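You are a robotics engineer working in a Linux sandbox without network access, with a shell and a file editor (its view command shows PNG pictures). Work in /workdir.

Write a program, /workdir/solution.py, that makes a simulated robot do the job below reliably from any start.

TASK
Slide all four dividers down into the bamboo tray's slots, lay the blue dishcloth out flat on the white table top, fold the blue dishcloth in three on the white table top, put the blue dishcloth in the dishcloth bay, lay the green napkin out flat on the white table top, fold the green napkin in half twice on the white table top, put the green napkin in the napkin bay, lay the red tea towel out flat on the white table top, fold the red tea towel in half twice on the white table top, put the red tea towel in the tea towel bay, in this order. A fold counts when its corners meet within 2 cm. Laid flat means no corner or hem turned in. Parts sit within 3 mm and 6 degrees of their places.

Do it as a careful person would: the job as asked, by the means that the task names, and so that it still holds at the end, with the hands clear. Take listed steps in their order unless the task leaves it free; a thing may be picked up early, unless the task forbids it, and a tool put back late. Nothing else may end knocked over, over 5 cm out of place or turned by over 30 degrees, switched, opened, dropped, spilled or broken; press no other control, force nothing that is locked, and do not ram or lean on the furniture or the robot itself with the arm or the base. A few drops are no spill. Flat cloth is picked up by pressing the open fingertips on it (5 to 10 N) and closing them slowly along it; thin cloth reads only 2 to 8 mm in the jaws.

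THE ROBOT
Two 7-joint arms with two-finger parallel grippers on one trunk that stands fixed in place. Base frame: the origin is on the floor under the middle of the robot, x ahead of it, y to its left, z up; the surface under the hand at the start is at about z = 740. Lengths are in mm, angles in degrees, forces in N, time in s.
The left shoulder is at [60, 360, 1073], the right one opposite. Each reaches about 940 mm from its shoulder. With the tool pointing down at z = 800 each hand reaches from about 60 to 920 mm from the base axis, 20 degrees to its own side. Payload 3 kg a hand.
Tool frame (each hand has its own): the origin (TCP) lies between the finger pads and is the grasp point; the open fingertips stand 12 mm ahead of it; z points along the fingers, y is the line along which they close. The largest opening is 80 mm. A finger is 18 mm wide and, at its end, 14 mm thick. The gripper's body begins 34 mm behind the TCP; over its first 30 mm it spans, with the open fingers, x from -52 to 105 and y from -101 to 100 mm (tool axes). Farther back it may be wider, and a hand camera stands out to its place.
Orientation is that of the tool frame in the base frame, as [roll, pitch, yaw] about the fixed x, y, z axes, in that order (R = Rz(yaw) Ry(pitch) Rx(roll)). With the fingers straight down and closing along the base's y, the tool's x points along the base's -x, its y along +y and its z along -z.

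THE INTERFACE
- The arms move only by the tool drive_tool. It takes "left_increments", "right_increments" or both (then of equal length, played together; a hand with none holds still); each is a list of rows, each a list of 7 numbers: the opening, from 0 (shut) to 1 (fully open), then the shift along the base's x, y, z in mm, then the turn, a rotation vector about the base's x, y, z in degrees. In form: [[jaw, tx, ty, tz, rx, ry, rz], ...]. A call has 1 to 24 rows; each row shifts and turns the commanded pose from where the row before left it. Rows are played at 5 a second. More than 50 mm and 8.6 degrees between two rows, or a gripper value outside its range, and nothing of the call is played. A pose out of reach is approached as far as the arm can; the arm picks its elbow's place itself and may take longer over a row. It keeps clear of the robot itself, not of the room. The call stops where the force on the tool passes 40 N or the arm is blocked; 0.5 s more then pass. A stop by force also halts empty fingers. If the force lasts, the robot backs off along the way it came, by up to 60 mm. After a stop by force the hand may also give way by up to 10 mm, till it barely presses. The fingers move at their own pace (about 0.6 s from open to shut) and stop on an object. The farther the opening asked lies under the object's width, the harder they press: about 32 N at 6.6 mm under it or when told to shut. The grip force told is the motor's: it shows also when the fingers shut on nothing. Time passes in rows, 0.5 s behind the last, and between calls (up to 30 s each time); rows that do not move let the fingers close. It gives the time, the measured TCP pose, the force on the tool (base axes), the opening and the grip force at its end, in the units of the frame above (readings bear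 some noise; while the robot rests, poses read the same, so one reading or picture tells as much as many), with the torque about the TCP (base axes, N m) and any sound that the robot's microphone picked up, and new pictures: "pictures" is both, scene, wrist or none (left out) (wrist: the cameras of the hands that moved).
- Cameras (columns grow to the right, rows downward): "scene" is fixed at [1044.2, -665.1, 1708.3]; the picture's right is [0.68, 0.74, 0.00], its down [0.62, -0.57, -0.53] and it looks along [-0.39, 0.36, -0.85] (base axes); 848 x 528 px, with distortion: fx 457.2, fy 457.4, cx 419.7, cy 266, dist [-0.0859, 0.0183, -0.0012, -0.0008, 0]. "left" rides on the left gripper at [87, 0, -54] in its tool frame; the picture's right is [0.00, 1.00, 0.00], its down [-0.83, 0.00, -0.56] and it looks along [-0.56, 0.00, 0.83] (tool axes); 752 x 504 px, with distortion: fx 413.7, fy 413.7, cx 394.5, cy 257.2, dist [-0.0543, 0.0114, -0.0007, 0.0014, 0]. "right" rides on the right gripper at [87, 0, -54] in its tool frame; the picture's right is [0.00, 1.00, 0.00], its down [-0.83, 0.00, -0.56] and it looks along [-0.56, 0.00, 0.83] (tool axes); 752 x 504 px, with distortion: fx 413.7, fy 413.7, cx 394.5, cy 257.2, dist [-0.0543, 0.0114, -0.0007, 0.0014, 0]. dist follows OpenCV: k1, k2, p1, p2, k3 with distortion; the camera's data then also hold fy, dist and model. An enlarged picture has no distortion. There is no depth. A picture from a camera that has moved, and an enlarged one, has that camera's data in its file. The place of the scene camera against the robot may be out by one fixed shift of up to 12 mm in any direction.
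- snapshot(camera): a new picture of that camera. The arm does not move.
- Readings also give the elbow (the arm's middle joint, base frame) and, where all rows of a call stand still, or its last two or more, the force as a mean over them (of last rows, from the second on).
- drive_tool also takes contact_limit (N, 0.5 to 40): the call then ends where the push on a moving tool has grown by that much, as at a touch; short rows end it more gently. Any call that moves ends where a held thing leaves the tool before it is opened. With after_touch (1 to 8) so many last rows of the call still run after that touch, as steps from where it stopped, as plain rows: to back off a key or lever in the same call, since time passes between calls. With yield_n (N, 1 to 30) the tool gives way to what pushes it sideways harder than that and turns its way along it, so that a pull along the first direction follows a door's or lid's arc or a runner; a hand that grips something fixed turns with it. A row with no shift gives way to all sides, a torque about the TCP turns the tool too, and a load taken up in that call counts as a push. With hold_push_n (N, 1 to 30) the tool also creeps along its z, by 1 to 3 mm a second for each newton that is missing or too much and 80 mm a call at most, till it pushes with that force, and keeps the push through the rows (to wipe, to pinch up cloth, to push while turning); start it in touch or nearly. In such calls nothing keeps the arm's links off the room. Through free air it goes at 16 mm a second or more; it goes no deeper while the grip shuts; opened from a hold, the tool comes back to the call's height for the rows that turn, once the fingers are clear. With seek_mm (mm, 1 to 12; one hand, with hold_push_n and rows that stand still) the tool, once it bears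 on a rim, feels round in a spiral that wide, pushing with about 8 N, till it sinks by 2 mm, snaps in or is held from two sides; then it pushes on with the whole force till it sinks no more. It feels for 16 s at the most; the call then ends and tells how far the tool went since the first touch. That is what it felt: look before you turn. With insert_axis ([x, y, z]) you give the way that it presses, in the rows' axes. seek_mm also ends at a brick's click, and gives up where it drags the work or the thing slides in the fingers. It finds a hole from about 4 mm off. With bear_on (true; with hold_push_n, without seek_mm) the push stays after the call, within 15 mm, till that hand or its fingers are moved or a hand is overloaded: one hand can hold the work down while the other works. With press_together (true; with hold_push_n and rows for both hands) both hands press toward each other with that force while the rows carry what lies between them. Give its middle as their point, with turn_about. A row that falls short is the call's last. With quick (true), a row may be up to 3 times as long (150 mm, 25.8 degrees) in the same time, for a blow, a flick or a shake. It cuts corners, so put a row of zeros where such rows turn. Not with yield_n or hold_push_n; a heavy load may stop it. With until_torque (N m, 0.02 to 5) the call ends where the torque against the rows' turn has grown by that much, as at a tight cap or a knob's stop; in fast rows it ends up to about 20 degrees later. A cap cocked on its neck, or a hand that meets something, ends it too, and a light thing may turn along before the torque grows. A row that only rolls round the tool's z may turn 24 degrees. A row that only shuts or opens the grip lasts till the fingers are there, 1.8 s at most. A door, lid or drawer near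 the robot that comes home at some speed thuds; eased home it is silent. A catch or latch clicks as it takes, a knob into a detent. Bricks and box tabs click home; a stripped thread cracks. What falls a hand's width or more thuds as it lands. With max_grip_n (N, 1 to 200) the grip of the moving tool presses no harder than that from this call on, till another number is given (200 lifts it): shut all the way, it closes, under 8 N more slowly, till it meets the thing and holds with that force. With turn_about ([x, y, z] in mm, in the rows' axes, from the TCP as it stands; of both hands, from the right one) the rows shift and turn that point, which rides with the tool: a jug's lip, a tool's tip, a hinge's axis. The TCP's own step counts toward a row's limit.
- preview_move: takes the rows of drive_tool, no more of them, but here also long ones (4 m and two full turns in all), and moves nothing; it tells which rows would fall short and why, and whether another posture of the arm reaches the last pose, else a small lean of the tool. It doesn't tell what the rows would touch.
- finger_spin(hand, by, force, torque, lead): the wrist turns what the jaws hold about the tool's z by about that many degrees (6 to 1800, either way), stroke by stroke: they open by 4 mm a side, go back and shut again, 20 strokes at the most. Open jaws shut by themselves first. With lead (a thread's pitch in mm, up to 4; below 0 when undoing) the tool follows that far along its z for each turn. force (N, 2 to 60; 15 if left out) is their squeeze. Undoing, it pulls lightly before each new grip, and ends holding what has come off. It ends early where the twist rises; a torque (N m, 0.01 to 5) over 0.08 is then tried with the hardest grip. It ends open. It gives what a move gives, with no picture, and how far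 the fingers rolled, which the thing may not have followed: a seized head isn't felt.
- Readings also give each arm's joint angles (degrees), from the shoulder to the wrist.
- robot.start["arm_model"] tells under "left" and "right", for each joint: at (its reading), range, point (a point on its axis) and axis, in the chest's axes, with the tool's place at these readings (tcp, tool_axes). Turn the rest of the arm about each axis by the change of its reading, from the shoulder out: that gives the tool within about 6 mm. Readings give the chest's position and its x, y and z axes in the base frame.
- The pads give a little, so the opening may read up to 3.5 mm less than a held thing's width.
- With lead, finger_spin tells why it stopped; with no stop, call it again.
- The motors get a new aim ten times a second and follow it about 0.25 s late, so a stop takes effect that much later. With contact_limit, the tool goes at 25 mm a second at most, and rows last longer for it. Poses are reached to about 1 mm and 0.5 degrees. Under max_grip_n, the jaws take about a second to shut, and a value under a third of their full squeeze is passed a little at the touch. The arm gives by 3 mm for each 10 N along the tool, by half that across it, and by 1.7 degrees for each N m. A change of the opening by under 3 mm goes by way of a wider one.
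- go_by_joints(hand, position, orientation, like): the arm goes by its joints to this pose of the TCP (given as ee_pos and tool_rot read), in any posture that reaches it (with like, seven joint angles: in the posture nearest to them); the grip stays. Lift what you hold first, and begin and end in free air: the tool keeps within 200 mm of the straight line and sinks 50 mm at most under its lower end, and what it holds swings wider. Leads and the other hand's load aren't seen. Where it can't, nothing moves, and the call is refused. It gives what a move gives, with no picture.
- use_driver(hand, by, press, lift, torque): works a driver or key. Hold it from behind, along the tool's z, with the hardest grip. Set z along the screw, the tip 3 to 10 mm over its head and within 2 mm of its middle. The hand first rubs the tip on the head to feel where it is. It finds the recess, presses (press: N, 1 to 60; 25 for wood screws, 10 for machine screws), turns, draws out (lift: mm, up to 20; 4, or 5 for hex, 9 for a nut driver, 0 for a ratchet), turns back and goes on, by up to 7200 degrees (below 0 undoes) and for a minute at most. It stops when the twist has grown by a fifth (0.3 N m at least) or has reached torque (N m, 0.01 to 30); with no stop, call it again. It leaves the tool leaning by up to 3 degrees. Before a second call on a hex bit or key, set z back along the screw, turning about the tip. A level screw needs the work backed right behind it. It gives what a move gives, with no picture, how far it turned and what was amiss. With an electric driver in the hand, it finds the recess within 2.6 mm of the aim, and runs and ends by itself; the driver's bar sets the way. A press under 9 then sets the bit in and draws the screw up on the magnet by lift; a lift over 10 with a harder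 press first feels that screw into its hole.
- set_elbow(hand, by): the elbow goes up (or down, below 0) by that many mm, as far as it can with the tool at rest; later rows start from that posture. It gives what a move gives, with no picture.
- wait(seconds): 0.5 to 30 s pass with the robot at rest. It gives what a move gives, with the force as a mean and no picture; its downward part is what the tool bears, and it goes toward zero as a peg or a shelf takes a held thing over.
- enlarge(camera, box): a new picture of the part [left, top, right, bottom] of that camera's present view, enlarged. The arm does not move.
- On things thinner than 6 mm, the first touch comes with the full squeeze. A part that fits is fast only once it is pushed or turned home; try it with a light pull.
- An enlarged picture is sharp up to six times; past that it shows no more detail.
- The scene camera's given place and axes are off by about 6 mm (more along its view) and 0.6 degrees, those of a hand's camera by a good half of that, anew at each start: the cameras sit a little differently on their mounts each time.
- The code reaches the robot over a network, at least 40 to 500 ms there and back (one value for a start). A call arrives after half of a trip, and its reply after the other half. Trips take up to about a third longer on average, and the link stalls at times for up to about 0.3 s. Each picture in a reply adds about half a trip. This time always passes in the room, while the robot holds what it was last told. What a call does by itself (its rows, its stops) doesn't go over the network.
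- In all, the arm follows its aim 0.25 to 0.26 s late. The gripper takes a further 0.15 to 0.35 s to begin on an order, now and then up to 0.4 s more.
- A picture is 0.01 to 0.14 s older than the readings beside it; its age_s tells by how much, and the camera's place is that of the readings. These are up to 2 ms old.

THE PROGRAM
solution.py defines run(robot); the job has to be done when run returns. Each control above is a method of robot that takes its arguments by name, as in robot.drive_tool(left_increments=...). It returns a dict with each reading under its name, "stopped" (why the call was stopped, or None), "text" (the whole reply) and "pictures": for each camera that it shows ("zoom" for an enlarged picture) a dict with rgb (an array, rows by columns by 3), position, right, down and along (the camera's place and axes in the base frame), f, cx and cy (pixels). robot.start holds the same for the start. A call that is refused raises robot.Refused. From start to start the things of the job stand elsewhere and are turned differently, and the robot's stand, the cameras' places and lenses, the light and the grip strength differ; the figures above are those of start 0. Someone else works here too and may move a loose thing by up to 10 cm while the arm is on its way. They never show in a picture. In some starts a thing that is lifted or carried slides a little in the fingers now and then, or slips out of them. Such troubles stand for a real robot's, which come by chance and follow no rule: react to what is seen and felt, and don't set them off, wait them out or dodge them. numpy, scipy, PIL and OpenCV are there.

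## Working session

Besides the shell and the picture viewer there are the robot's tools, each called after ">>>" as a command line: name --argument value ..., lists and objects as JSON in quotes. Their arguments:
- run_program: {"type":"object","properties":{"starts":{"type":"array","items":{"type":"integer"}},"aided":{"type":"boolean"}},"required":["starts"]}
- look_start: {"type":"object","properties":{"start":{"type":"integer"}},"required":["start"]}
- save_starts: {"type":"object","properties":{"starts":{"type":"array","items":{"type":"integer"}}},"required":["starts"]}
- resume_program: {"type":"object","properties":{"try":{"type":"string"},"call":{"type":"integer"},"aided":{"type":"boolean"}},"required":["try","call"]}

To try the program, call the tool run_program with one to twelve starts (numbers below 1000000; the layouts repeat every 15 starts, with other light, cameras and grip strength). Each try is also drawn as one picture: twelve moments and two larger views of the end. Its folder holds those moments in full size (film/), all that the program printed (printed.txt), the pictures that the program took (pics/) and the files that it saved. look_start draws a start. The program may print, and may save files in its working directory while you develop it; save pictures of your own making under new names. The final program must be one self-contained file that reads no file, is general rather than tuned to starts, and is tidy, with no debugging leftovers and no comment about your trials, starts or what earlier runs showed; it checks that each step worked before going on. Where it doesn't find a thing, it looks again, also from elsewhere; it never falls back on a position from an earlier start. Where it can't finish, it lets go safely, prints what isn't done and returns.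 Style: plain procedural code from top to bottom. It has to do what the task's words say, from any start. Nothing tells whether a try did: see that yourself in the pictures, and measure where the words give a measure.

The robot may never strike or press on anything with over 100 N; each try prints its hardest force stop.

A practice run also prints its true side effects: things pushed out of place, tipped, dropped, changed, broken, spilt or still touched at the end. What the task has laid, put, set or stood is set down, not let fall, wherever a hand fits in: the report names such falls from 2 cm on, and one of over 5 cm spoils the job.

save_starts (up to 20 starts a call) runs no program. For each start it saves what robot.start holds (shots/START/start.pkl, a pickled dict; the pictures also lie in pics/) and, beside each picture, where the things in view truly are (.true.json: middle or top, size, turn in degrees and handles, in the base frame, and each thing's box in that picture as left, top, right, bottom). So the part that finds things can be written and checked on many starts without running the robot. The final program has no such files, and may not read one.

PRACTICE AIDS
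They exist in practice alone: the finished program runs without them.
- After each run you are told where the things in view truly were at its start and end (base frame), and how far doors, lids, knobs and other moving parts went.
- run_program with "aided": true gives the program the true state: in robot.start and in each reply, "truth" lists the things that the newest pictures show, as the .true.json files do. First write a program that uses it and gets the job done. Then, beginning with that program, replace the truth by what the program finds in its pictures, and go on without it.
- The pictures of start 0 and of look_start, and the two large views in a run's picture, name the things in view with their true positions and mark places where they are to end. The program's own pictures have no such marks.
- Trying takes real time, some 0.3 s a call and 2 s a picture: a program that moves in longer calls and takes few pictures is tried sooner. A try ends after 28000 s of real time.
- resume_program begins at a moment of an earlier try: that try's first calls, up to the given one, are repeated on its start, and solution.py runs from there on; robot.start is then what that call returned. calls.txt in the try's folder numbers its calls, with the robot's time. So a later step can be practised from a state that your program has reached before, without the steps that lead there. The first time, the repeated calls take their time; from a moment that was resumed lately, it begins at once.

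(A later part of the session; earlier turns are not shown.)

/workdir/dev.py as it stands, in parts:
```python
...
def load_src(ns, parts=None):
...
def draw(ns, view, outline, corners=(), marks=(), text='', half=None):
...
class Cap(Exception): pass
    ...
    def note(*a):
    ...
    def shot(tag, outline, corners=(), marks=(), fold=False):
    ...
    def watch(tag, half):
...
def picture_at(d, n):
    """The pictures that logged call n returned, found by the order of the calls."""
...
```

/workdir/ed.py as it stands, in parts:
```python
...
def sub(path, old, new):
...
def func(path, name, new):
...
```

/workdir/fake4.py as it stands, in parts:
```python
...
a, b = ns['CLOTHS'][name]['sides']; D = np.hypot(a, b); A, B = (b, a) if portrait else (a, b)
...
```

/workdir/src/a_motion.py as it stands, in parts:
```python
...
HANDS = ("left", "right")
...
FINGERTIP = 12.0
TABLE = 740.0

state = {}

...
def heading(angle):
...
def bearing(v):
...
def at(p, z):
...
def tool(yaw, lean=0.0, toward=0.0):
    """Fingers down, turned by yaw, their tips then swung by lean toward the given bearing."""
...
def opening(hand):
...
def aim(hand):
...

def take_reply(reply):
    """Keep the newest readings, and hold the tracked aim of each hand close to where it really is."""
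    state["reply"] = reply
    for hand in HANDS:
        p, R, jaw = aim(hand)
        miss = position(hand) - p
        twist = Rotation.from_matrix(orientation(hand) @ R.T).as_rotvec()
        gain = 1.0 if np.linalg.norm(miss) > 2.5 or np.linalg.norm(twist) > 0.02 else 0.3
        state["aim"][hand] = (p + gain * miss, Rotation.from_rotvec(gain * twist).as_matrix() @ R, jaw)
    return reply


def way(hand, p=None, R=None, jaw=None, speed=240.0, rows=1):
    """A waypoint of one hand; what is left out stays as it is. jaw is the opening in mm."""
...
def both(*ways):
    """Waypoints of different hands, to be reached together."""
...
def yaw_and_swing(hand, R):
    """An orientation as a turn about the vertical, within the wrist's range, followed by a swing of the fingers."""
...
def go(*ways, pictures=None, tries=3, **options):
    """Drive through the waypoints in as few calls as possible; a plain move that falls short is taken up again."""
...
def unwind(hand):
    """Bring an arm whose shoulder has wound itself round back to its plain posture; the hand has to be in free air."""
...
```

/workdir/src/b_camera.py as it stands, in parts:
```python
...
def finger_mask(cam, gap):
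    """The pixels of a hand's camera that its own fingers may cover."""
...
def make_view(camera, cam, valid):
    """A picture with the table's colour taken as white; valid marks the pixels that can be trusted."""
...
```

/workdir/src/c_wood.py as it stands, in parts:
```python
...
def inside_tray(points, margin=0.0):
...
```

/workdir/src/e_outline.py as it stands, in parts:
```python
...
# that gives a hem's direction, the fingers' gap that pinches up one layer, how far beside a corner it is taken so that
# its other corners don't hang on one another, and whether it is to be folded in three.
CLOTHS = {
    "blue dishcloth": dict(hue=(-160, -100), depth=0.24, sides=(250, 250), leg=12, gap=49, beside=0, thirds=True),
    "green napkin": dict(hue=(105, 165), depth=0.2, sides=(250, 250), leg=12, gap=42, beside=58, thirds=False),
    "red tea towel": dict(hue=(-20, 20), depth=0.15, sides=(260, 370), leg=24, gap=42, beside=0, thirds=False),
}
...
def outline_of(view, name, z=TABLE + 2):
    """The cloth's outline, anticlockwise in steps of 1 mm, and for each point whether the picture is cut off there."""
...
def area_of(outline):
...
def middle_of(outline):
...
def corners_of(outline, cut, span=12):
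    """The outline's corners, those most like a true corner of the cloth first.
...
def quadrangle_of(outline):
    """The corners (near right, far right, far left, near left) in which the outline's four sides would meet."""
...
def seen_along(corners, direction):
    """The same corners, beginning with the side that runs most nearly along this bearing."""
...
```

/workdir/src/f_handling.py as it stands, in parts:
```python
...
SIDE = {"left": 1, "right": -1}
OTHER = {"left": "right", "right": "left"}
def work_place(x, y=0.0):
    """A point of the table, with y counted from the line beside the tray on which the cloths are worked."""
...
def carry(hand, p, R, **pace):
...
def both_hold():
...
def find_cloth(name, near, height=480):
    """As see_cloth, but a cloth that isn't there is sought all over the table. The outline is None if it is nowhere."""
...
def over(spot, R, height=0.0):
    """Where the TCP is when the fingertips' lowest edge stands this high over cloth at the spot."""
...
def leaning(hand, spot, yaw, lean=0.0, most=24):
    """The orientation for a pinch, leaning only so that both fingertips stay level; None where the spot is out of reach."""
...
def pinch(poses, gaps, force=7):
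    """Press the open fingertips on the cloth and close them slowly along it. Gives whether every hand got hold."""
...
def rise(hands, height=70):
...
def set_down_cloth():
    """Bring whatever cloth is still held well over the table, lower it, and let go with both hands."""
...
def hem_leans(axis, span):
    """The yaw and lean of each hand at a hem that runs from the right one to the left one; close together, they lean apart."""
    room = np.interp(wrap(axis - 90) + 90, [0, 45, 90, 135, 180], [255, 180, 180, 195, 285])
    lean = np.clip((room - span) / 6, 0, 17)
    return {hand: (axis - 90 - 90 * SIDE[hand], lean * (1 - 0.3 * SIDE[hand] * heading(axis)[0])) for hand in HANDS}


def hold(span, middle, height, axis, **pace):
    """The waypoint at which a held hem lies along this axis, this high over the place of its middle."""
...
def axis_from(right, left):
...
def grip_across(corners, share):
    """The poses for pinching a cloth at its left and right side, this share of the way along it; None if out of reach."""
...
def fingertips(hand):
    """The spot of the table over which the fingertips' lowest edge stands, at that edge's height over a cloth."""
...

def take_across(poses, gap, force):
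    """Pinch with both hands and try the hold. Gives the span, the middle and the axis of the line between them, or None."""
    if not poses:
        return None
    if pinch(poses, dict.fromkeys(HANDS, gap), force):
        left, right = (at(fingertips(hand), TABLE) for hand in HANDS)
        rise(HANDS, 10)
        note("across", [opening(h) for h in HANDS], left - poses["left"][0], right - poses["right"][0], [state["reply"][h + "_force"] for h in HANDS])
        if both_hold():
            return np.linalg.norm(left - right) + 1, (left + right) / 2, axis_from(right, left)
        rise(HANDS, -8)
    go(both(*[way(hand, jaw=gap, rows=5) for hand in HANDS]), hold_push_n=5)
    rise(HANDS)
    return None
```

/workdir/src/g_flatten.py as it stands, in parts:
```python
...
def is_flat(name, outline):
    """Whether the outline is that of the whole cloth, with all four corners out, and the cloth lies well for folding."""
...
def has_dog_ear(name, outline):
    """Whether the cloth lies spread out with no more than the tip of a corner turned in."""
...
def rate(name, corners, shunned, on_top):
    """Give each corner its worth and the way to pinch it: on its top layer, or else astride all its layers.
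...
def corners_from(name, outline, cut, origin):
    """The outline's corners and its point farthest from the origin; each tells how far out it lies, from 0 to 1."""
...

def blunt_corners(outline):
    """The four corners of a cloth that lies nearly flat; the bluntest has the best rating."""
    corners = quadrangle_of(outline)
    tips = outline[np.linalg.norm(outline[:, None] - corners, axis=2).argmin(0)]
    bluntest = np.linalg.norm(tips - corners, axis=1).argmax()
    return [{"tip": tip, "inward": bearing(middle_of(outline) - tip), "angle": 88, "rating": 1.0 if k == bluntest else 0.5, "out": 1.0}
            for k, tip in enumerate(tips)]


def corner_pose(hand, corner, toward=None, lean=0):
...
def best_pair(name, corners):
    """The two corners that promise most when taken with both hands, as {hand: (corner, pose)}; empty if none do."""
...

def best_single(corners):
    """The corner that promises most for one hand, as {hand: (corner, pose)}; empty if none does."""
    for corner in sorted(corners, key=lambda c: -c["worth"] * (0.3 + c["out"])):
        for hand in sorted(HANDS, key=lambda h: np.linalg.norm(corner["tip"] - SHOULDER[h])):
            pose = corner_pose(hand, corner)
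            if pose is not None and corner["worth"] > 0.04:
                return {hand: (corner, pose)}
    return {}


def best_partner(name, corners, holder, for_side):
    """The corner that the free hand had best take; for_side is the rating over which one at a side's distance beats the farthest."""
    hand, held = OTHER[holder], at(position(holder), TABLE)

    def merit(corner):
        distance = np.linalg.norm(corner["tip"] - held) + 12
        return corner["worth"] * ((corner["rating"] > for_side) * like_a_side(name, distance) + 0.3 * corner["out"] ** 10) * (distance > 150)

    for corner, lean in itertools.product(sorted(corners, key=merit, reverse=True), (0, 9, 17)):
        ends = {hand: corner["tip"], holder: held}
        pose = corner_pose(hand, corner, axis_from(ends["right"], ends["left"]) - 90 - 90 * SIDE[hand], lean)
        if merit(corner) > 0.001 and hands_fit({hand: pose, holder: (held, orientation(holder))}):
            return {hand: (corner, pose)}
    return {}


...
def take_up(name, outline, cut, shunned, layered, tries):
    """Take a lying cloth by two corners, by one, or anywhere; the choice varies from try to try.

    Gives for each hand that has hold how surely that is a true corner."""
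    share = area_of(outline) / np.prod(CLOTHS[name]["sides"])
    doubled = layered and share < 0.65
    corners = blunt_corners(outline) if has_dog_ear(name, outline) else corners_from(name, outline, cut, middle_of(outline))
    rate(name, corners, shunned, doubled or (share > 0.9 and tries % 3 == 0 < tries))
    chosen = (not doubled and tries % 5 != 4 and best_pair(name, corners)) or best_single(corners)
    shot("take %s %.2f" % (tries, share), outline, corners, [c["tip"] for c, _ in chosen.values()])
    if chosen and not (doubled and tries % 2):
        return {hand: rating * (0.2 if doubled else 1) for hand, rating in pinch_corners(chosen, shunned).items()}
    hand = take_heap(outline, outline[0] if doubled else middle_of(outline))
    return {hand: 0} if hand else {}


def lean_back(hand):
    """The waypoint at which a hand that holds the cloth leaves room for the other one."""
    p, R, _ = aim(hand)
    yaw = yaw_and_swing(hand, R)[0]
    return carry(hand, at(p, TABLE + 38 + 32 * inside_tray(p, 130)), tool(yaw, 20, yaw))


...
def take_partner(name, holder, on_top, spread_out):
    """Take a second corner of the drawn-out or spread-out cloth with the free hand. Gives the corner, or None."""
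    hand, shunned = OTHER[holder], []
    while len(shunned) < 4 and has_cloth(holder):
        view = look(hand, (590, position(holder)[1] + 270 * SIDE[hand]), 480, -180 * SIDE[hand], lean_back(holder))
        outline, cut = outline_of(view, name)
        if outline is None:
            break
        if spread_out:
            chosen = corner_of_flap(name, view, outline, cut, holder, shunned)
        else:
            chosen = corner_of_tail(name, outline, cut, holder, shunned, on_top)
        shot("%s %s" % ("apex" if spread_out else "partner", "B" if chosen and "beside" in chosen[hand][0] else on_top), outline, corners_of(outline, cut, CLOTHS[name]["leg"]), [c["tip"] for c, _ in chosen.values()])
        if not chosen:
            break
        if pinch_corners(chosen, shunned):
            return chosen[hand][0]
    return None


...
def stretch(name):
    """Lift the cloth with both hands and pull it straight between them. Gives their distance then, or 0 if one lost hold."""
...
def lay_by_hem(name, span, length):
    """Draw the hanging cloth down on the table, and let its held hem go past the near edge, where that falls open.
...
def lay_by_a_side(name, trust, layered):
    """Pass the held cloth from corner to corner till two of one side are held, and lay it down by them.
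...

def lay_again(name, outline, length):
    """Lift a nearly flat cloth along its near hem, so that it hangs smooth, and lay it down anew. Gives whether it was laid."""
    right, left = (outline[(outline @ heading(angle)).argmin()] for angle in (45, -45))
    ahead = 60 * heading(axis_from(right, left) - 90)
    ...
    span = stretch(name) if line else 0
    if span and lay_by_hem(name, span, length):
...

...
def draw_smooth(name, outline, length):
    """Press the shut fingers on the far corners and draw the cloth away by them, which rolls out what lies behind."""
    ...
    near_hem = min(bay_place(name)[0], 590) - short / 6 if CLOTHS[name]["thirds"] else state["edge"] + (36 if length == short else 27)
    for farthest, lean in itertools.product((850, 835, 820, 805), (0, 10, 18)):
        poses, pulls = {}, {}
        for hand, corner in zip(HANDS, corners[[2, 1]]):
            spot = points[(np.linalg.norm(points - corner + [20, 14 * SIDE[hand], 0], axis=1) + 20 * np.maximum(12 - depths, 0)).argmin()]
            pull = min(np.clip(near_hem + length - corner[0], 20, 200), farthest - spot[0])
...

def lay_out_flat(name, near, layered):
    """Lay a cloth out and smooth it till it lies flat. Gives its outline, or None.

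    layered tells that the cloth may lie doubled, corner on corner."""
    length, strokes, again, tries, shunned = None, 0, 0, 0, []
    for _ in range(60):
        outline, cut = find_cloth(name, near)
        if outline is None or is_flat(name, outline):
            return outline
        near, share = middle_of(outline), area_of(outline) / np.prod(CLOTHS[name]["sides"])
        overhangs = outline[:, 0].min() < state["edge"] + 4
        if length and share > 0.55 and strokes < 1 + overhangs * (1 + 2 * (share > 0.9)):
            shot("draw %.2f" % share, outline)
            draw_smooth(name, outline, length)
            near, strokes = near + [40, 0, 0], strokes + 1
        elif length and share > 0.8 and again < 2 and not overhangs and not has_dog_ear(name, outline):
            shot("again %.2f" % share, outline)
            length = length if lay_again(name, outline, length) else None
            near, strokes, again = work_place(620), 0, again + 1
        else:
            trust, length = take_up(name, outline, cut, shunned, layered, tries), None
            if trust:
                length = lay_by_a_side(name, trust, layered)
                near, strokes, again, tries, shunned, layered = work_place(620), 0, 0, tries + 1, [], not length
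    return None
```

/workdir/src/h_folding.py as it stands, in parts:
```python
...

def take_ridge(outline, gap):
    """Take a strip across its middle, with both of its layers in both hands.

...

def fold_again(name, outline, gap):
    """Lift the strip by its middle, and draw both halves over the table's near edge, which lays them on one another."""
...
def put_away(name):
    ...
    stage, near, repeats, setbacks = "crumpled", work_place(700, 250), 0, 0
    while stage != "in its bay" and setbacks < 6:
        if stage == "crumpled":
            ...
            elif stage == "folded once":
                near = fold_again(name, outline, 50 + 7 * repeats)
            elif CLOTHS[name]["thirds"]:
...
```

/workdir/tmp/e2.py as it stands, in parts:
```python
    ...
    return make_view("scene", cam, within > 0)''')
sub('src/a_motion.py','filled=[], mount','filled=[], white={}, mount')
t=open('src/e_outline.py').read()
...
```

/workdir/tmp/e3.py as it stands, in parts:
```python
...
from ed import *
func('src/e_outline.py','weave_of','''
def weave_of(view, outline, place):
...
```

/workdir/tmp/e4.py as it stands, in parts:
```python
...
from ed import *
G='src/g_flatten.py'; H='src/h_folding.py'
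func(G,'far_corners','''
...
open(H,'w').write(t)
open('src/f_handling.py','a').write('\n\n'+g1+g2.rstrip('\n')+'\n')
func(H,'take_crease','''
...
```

View /workdir/tmp/m1.png

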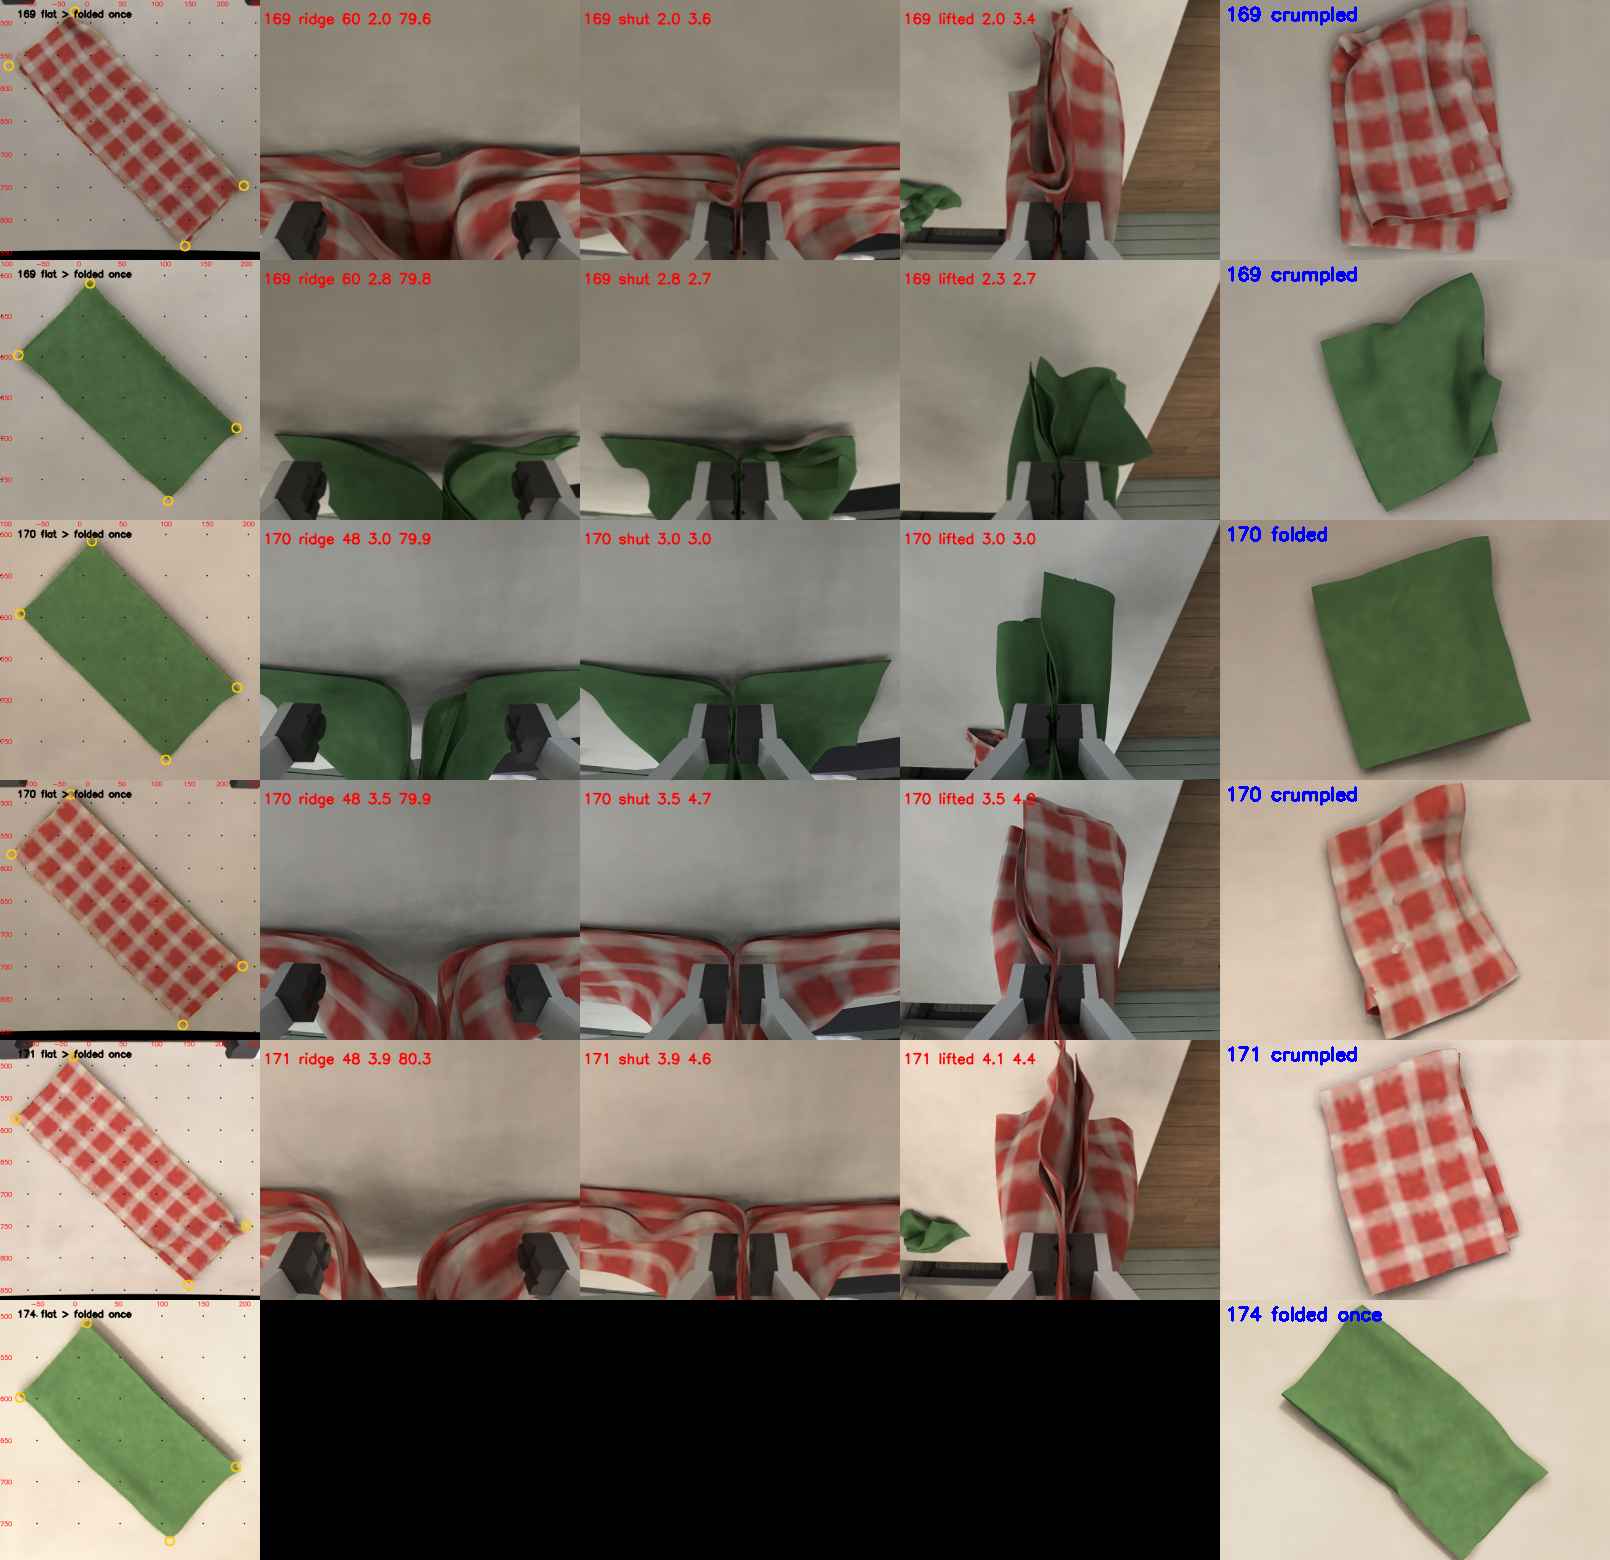

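View /workdir/tmp/m.png

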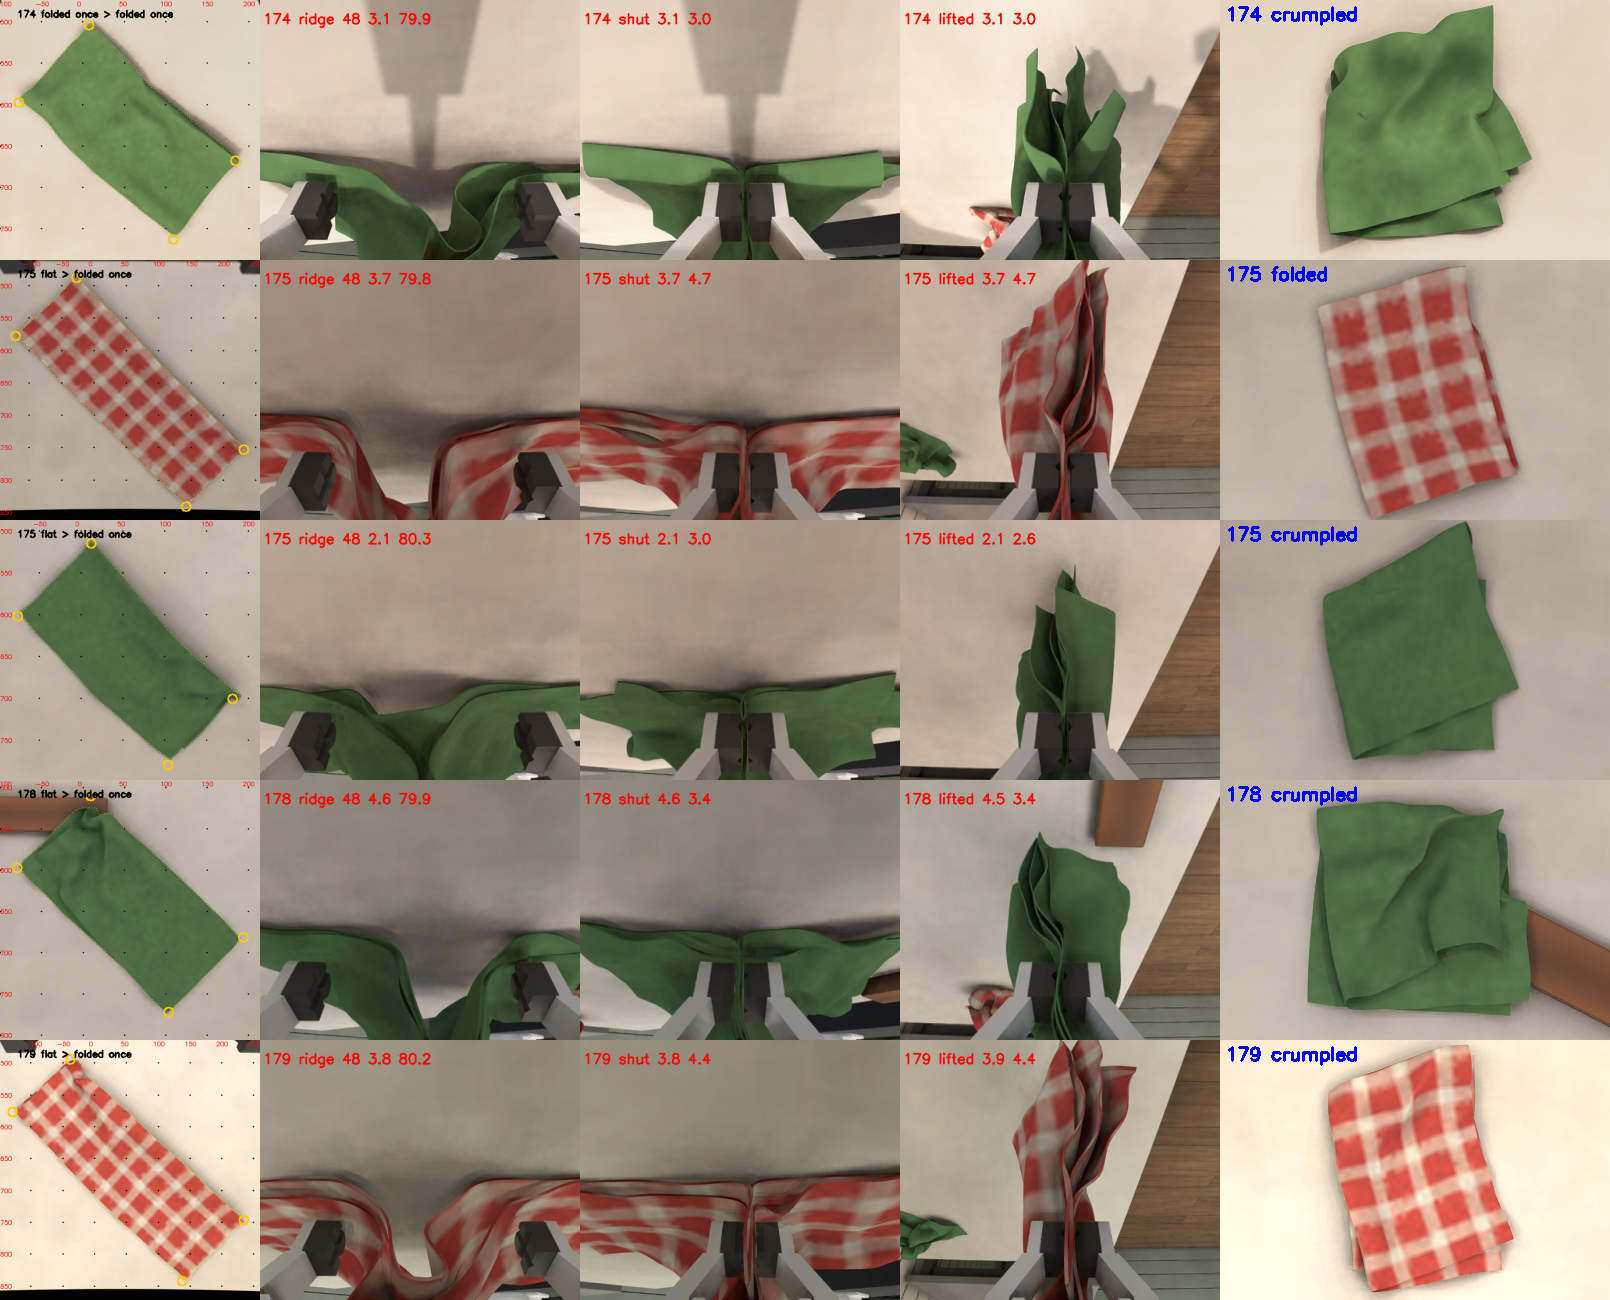

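```bash
cd /workdir; python3 - <<'E'
from ed import *
g='src/g_flatten.py'; h='src/h_folding.py'; f='src/f_handling.py'; e='src/e_outline.py'
sub(e,'''# its other corners don't hang on one another, and whether it is to be folded in three.''','''# its other corners don't hang on one another, the least opening on a pinch of two layers, and whether it is folded in three.''')
sub(e,'beside=0, thirds=True','beside=0, double=6.0, thirds=True')
sub(e,'beside=58, thirds','beside=58, double=2.55, thirds')
sub(e,'beside=0, thirds=False','beside=0, double=2.9, thirds=False')
sub(f,'[0, 45, 90, 135, 180], [255, 180, 180, 195, 285])','[-15, 0, 45, 90, 135, 180], [330, 285, 180, 180, 195, 320])')
func(f,'take_across','''
def unpinch(hands, gap):
    """Open the fingers along the cloth, which pushes back what they have gathered."""
    go(both(*[way(hand, jaw=gap, rows=5) for hand in hands]), hold_push_n=5)
    rise(hands)


def take_across(poses, gap, force):
    """Pinch with both hands and try the hold. Gives the span, the middle and the axis of the line between them, or None."""
    if not poses:
        return None
    if pinch(poses, dict.fromkeys(HANDS, gap), force):
        left, right = (at(fingertips(hand), TABLE) for hand in HANDS)
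        rise(HANDS, 10)
        note("across", [opening(h) for h in HANDS], left - poses["left"][0], right - poses["right"][0], [state["reply"][h + "_force"] for h in HANDS])
        if both_hold():
            return np.linalg.norm(left - right) + 1, (left + right) / 2, axis_from(right, left)
        rise(HANDS, -8)
    unpinch(HANDS, gap)
    return None
''')
func(g,'blunt_corners','''
def blunt_corners(outline):
    """The four corners of a cloth that lies nearly flat; the bluntest has the best rating."""
    corners = quadrangle_of(outline)
    tips = (corners + outline[np.linalg.norm(outline[:, None] - corners, axis=2).argmin(0)]) / 2
    bluntest = np.linalg.norm(tips - corners, axis=1).argmax()
    return [{"tip": tip, "inward": bearing(middle_of(outline) - tip), "angle": 88, "rating": 1.5 if k == bluntest else 0.5, "out": 1.0}
            for k, tip in enumerate(tips)]
''')
sub(g,'''    corners = blunt_corners(outline) if has_dog_ear(name, outline) else corners_from(name, outline, cut, middle_of(outline))
    rate(name, corners, shunned, doubled or (share > 0.9 and tries % 3 == 0 < tries))
    chosen = (not doubled and tries % 5 != 4 and best_pair(name, corners)) or best_single(corners)
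''','''    creases = middle_of(outline) + 60 * doubled * heading(60)
    corners = blunt_corners(outline) if has_dog_ear(name, outline) else corners_from(name, outline, cut, creases)
    rate(name, corners, shunned, doubled or (share > 0.9 and tries % 3 == 0 < tries))
    chosen = (not doubled and tries % 5 != 4 and best_pair(name, corners)) or best_single(corners, 5 if doubled else 0.75)
''')
sub(g,'''def best_single(corners):
    """The corner that promises most for one hand, as {hand: (corner, pose)}; empty if none does."""
    for corner in sorted(corners, key=lambda c: -c["worth"] * (0.3 + c["out"])):''','''def best_single(corners, power):
    """The corner that promises most for one hand, as best_pair gives them; power tells how much lying far out counts."""
    for corner in sorted(corners, key=lambda c: -c["worth"] * c["out"] ** power):''')
func(g,'lean_back','''
def lean_back(hand, yaw):
    """The waypoint at which a hand that holds the cloth leaves room for the other one."""
    p = aim(hand)[0]
    return carry(hand, at(p, TABLE + 38 + 32 * inside_tray(p, 130)), tool(yaw, 20, yaw))
''')
sub(g,'''    hand, shunned = OTHER[holder], []
''','''    hand, shunned = OTHER[holder], []
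    yaw = yaw_and_swing(holder, aim(holder)[1])[0] - 32 * SIDE[holder] * spread_out
''')
sub(g,'lean_back(holder))','lean_back(holder, yaw))')
sub(g,'itertools.product(sorted(corners, key=merit, reverse=True), (0, 9, 17)):','itertools.product(sorted(corners, key=merit, reverse=True), (0, 9, 17, 22)):')
func(g,'lay_again','''
def whole_side(name, outline, cut):
    """The poses for pinching a nearly flat cloth along the side that is most surely whole, and the length that then hangs."""
    short, long = CLOTHS[name]["sides"]
    corners = blunt_corners(outline) if has_dog_ear(name, outline) else corners_of(outline, cut, CLOTHS[name]["leg"])[:6]
    best = (0.06, None)
    for right, left in itertools.permutations(corners, 2):
        (a, b), axis = (right["tip"], left["tip"]), axis_from(right["tip"], left["tip"])
        side = min(short, long, key=lambda length: abs(length - np.linalg.norm(b - a)))
        ahead = np.sign((middle_of(outline) - a) @ heading(axis - 90)) * heading(axis - 90)
        merit = (math.sqrt(right["rating"] * left["rating"]) * math.exp(-((np.linalg.norm(b - a) - side) / 12) ** 2) * (side / long) ** 2
                 * np.interp(axis, [-10, 45, 120, 190], [0.6, 1, 1, 0.4]) * (0.9 + 0.1 * ahead @ heading(axis - 90)))
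        if merit > best[0] and ((outline - a) @ ahead).min() > -14 and min(a[0], b[0]) > state["edge"] + 8:
            poses = grip_across(np.array([a, a + 60 * ahead, b + 60 * ahead, b]), 1 / 2)
            best = (merit, (poses, short + long - side)) if poses else best
    return best[1]


def lay_again(name, poses, length):
    """Lift a nearly flat cloth along one side, so that it hangs smooth, and lay it down anew. Gives what lay_by_a_side gives."""
    span = take_across(poses, CLOTHS[name]["gap"], 8) and stretch(name)
    if span and lay_by_hem(name, span, length):
        return length
    set_down_cloth()
    return None
''')
sub(g,'''    for farthest, lean in itertools.product((850, 835, 820, 805), (0, 10, 18)):''','''    for back, farthest, lean in itertools.product((20, 80), (850, 835, 820, 805), (0, 10, 18)):''')
sub(g,'corner + [20, 14 * SIDE[hand], 0]','corner + [back, 14 * SIDE[hand], 0]')
func(g,'lay_out_flat','''
def lay_out_flat(name, near, layered):
    """Lay a cloth out and smooth it till it lies flat. Gives its outline, or None.

    layered tells that the cloth may lie doubled, corner on corner."""
    length, strokes, again, tries, shunned = None, 0, 0, 0, []
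    while time_left():
        outline, cut = find_cloth(name, near)
        if outline is None or is_flat(name, outline):
            return outline
        near, share = middle_of(outline), area_of(outline) / np.prod(CLOTHS[name]["sides"])
        overhangs = outline[:, 0].min() < state["edge"] + 4
        side = share > 0.68 and again < 2 and whole_side(name, outline, cut)
        if length and share > 0.55 and strokes < 1 + overhangs * (1 + 2 * (share > 0.9)):
            shot("draw %.2f" % share, outline)
            draw_smooth(name, outline, length)
            near, strokes = near + [40, 0, 0], strokes + 1
        elif side:
            shot("again %.2f" % share, outline, corners_of(outline, cut, CLOTHS[name]["leg"]), [p for p, _ in side[0].values()])
            length = lay_again(name, *side)
            near, strokes, again = work_place(620), 0, again + 1
        else:
            trust, length = take_up(name, outline, cut, shunned, layered, tries), None
            if trust:
                length = lay_by_a_side(name, trust, layered)
                near, strokes, again, tries, shunned, layered = work_place(620), 0, 0, tries + 1, [], not length
    return None
''')
sub('src/a_motion.py','TABLE = 740.0\n','TABLE = 740.0\nTIME_LIMIT = 2300.0\n')
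sub('src/a_motion.py','''def take_reply(reply):''','''def time_left():
    return state["reply"]["time"] < TIME_LIMIT


def take_reply(reply):''')
func(h,'take_ridge','''
def take_ridge(outline, gap, least):
    """Take a strip across its middle, with both of its layers in both hands; a pinch thinner than least is undone.

    The left hand pinches the crease and raises a ridge from there; the right one shuts on that ridge at the open side.
    Gives the span, the middle and the axis of the line between the hands, or None."""
    corners = seen_along(quadrangle_of(outline), 45)
    right, left = at(corners[:2].mean(0), TABLE), at(corners[2:].mean(0), TABLE)
    axis = axis_from(right, left)
    left = at(outline[np.linalg.norm(outline - left, axis=1).argmin()], TABLE)
    crease, hem = left - state.get("inset", 3) * heading(axis), left - 104 * heading(axis)
    R = leaning("left", crease, axis - 180, 8)
    if R is None:
        return None
    if not pinch({"left": (crease, R)}, {"left": gap}, 8) or opening("left") < least:
        unpinch(["left"], gap)
        return None
    astride = tool(axis, 22, axis)
    unwind("right")
    go(carry("right", over(hem - 60 * heading(axis), astride, 90), astride, jaw=80, speed=450),
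       carry("right", over(hem, astride, 8), astride, speed=150))
    watch("ridge 0", 0)
    for height in (state.get("lift", 30), 42, 56):
        R = tool(axis - 180, 8 + 0.45 * height, axis - 180)
        go(carry("left", over(crease, R, height), R, speed=50))
        watch("ridge %d" % height, 0)
        go(way("right", jaw=13, rows=6), carry("right", over(hem, astride, height - 10), astride, rows=3), way("right", jaw=0, rows=3))
        note("ridge", height, [opening(h) for h in HANDS], fingertips("left") - crease, fingertips("right") - hem, state["reply"]["stopped"])
        watch("shut", 0)
        if both_hold():
            return np.linalg.norm(fingertips("left") - fingertips("right")), (crease + hem) / 2, axis
        go(way("right", jaw=80), carry("right", over(hem, astride, 8), astride))
    set_down_cloth()
    return None
''')
sub(h,'''def fold_again(name, outline, gap):''','''def fold_again(name, outline, gap, least):''')
sub(h,'take_ridge(outline, gap)\n    if','take_ridge(outline, gap, least)\n    if')
sub(h,'fold_again(name, outline, 50 + 7 * repeats)','fold_again(name, outline, 50 + 4 * repeats, CLOTHS[name]["double"] * (repeats < 2))')
sub(h,'while stage != "in its bay" and setbacks < 6:','while stage != "in its bay":')
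E
for a in "1 -505" "2 -555" "2 -455 p" "0 -505"; do echo == $a; python3 fake4.py $a 2>&1 | cut -c1-170 | tail -22; done
```

```text
== 1 -505
[ 0] held {'left': [2.0, 0]}
[ 0] stretched 202 215 [2.0, 2.0] taut
[ 0] covered 1.0 True
[ 0] shot 4 draw 0.80 area 49996 at [555.   0.] [200. 250. 200. 250.] [0.6 0.8]
[ 0] drawn 850 0 {'left': array([91.,  2.,  0.]), 'right': array([91., -2.,  0.])} None
[ 0] shot 5 again 0.90 area 56246 at [602.5   0. ] [225. 250. 225. 250.] [0.6 0.8]
[ 0] pinch {'left': [42, 761.0, 2.0], 'right': [42, 761.0, 2.0]}
[ 0] across [2.0, 2.0] [ 0. -0.  0.] [0. 0. 0.] [[0, 0, 7.0], [0, 0, 7.0]]
[ 0] stretched 227 230 [2.0, 2.0] taut
[ 0] covered 1.0 True
[ 0] shot 6 draw 0.80 area 49996 at [555.   0.] [200. 250. 200. 250.] [0.6 0.8]
[ 0] drawn 850 0 {'left': array([91.,  2.,  0.]), 'right': array([91., -2.,  0.])} None
[ 0] shot 7 crumpled > flat area 62496 at [617.   0.] [250. 250. 250. 250.] [0.6 0.8]
[ 0] pinch {'left': [42, 761.0, 2.0], 'right': [42, 761.0, 2.0]}
[ 0] across [2.0, 2.0] [-0.  0.  0.] [ 0. -0.  0.] [[0, 0, 7.0], [0, 0, 7.0]]
[ 0] down [[2.0, [0, 0, 7.0]], [2.0, [0, 0, 7.0]]] 
[ 0] shot 8 flat > folded once area 31245 at [665.  20.] [125. 250. 125. 250.] [0.6 0.8]
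[ 0] pinch {'left': [50, 762.2, 2.0]}
[ 0] shot 9 folded once > folded area 15621 at [607.5   0. ] [125. 125. 125. 125.] [0.6 0.8]
[ 0] pushed 761.0 2.0 None
[ 0] shot 10 folded > in its bay area 15621 at [ 725. -505.] [125. 125. 125. 125.] [0.6 0.8]
in its bay [683.6, -505.0, 1046.4] [ 752. -505.  740.    0.    0.    0.]
== 2 -555
[ 0] covered 1.0 True
[ 0] shot 4 draw 0.81 area 77696 at [560. -50.] [210. 370. 210. 370.] [0.6 0.8]
[ 0] drawn 850 0 {'left': array([91.,  2.,  0.]), 'right': array([91., -2.,  0.])} None
[ 0] shot 5 again 0.90 area 86946 at [607.5 -50. ] [235. 370. 235. 370.] [0.6 0.8]
[ 0] pinch {'left': [42, 761.0, 2.0], 'right': [42, 761.0, 2.0]}
[ 0] across [2.0, 2.0] [ 0. -0.  0.] [0. 0. 0.] [[0, 0, 7.0], [0, 0, 7.0]]
[ 0] stretched 347 350 [2.0, 2.0] taut
[ 0] covered 1.0 True
[ 0] shot 6 draw 0.81 area 77696 at [560. -50.] [210. 370. 210. 370.] [0.6 0.8]
[ 0] drawn 850 0 {'left': array([91.,  2.,  0.]), 'right': array([91., -2.,  0.])} None
[ 0] shot 7 crumpled > flat area 96195 at [622. -50.] [260. 370. 260. 370.] [0.6 0.8]
[ 0] pinch {'left': [42, 761.0, 2.0], 'right': [42, 761.0, 2.0]}
[ 0] across [2.0, 2.0] [0. 0. 0.] [ 0.1 -0.   0. ] [[0, 0, 7.0], [0, 0, 7.0]]
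   lean left (36, array([863.,   6., 879.])) fold_once
   lean left (31, array([854.,  14., 866.])) lay_crease
[ 0] down [[2.0, [0, 0, 7.0]], [2.0, [0, 0, 7.0]]] 
[ 0] shot 8 flat > folded once area 48095 at [665. -30.] [130. 370. 130. 370.] [0.6 0.8]
[ 0] pinch {'left': [50, 762.1, 2.0]}
[ 0] shot 9 folded once > folded area 24046 at [577.5 -50. ] [185. 130. 185. 130.] [0.6 0.8]
[ 0] pushed 761.0 2.0 None
[ 0] shot 10 folded > in its bay area 24046 at [ 735. -555.] [130. 185. 130. 185.] [0.6 0.8]
in its bay [693.6, -555.0, 1046.4] [ 585. -555.  740.    0.    0.    0.]
== 2 -455 p
   lean right (31, array([ 853.,  -62., 1105.])) lay_by_hem
[ 0] covered 1.0 True
[ 0] shot 4 draw 0.86 area 83196 at [615.  50.] [320. 260. 320. 260.] [0.6 0.8]
[ 0] drawn 850 0 {'left': array([82.,  2.,  0.]), 'right': array([82., -2.,  0.])} None
[ 0] shot 5 again 0.93 area 89696 at [662.5  50. ] [345. 260. 345. 260.] [0.6 0.8]
[ 0] pinch {'left': [42, 761.0, 2.0], 'right': [42, 761.0, 2.0]}
[ 0] across [2.0, 2.0] [ 0. -0.  0.] [0. 0. 0.] [[0, 0, 7.0], [0, 0, 7.0]]
[ 0] stretched 237 240 [2.0, 2.0] taut
   lean right (38, array([ 880.,  -70., 1120.])) lay_by_hem
[ 0] covered 1.0 True
[ 0] shot 6 draw 0.86 area 83196 at [615.  50.] [320. 260. 320. 260.] [0.6 0.8]
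[ 0] drawn 850 0 {'left': array([82.,  2.,  0.]), 'right': array([82., -2.,  0.])} None
[ 0] shot 7 crumpled > flat area 96196 at [658.  50.] [370. 260. 370. 260.] [0.6 0.8]
[ 0] pinch {'left': [42, 763.5, 2.0], 'right': [42, 761.0, 2.0]}
[ 0] across [2.0, 2.0] [-0. -0.  0.] [-0.  0.  0.] [[0, 0, 7.0], [0, 0, 7.0]]
[ 0] down [[2.0, [0, 0, 7.0]], [2.0, [0, 0, 7.0]]] 
[ 0] shot 8 flat > folded once area 48095 at [665.  70.] [130. 370. 130. 370.] [0.6 0.8]
[ 0] pinch {'left': [50, 762.2, 2.0]}
[ 0] shot 9 folded once > folded area 24046 at [577.5  50. ] [185. 130. 185. 130.] [0.6 0.8]
[ 0] pushed 761.0 2.0 None
[ 0] shot 10 folded > in its bay area 24046 at [ 735. -455.] [130. 185. 130. 185.] [0.6 0.8]
in its bay [693.6, -455.0, 1046.4] [ 585. -455.  740.    0.    0.    0.]
== 0 -505
[ 0] shot 3 apex False area 24940 at [708.   18.2] [166.  313.6 170.1  77.8] [38.3  1.1]
[ 0] pinch {'left': [49, 761.0, 2.0]}
[ 0] held {'left': [2.0, 0]}
[ 0] stretched 200 215 [2.0, 2.0] taut
[ 0] covered 1.0 True
[ 0] shot 4 draw 0.80 area 49996 at [555.   0.] [200. 250. 200. 250.] [0.6 0.8]
[ 0] drawn 850 0 {'left': array([128.3,   2. ,   0. ]), 'right': array([128.3,  -2. ,   0. ])} None
[ 0] shot 5 again 0.90 area 56246 at [602.5   0. ] [225. 250. 225. 250.] [0.6 0.8]
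[ 0] pinch {'left': [49, 761.0, 2.0], 'right': [49, 761.0, 2.0]}
[ 0] across [2.0, 2.0] [ 0. -0.  0.] [-0.1  0.   0. ] [[0, 0, 7.0], [0, 0, 7.0]]
[ 0] stretched 227 230 [2.0, 2.0] taut
[ 0] covered 1.0 True
[ 0] shot 6 draw 0.80 area 49996 at [555.   0.] [200. 250. 200. 250.] [0.6 0.8]
[ 0] drawn 850 0 {'left': array([128.3,   2. ,   0. ]), 'right': array([128.3,  -2. ,   0. ])} None
[ 0] shot 7 crumpled > flat area 62496 at [658.  -0.] [250. 250. 250. 250.] [0.6 0.8]
[ 0] pinch {'left': [49, 761.0, 2.0], 'right': [49, 761.0, 2.0]}
[ 0] across [2.0, 2.0] [ 0. -0.  0.] [-0. -0.  0.] [[0, 0, 7.0], [0, 0, 7.0]]
[ 0] down [[2.0, [0, 0, 7.0]], [2.0, [0, 0, 7.0]]] 
[ 0] shot 8 flat > folded area 21246 at [575.   0.] [ 85. 250.  85. 250.] [0.6 0.8]
[ 0] pinch {'right': [80, 761.0, 2.0]}
[ 0] shot 9 folded > in its bay area 21246 at [ 575. -505.] [ 85. 250.  85. 250.] [0.6 0.8]
in its bay [533.6, -505.0, 1046.4] [ 752. -505.  740.    0.    0.    0.]
```

```bash
cd /workdir; cat > tmp/ws.py <<'E'
import sys,glob,re; sys.path.insert(0,'/workdir')
import dev; dev.load_src(globals())
ims=[]
for run in sys.argv[1:]:
  for d in sorted(glob.glob('runs/%s_start*'%run)):
    for l in open(d+'/notes.txt'):
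        if 'CLOTH' in l: name=l.strip().split('CLOTH ')[1]
        m=re.search(r'\[(\d+) \d+\] shot (\d+) (take \d+|again) (0\.[7-9]|1\.0)',l)
        if not m: continue
        state.update(edge=460., filled=[],white={},tray=np.array([752,-555,740,0,0,0.])); state['way round']=1
        cam=min(dev.picture_at(d,int(m[1])),key=lambda c:c['along'][2])
        v=make_view('x',cam,~finger_mask(cam,80)); o,c=outline_of(v,name)
        s=whole_side(name,o,c)
        im=dev.draw(globals(),v,o,corners_of(o,c,CLOTHS[name]['leg']),[p for p,_ in s[0].values()] if s else [],text=d[-3:]+(' ax %.0f'%axis_from(s[0]['right'][0],s[0]['left'][0]) if s else ' none')+' ear'*int(has_dog_ear(name,o)))
        ims.append(cv2.resize(im,(265,265),interpolation=cv2.INTER_AREA))
while len(ims)%7: ims.append(ims[0]*0)
cv2.imwrite('tmp/m.png',np.vstack([np.hstack(ims[i:i+7]) for i in range(0,len(ims),7)]))
E
python3 tmp/ws.py 037 038
```

```text
(no output)
```

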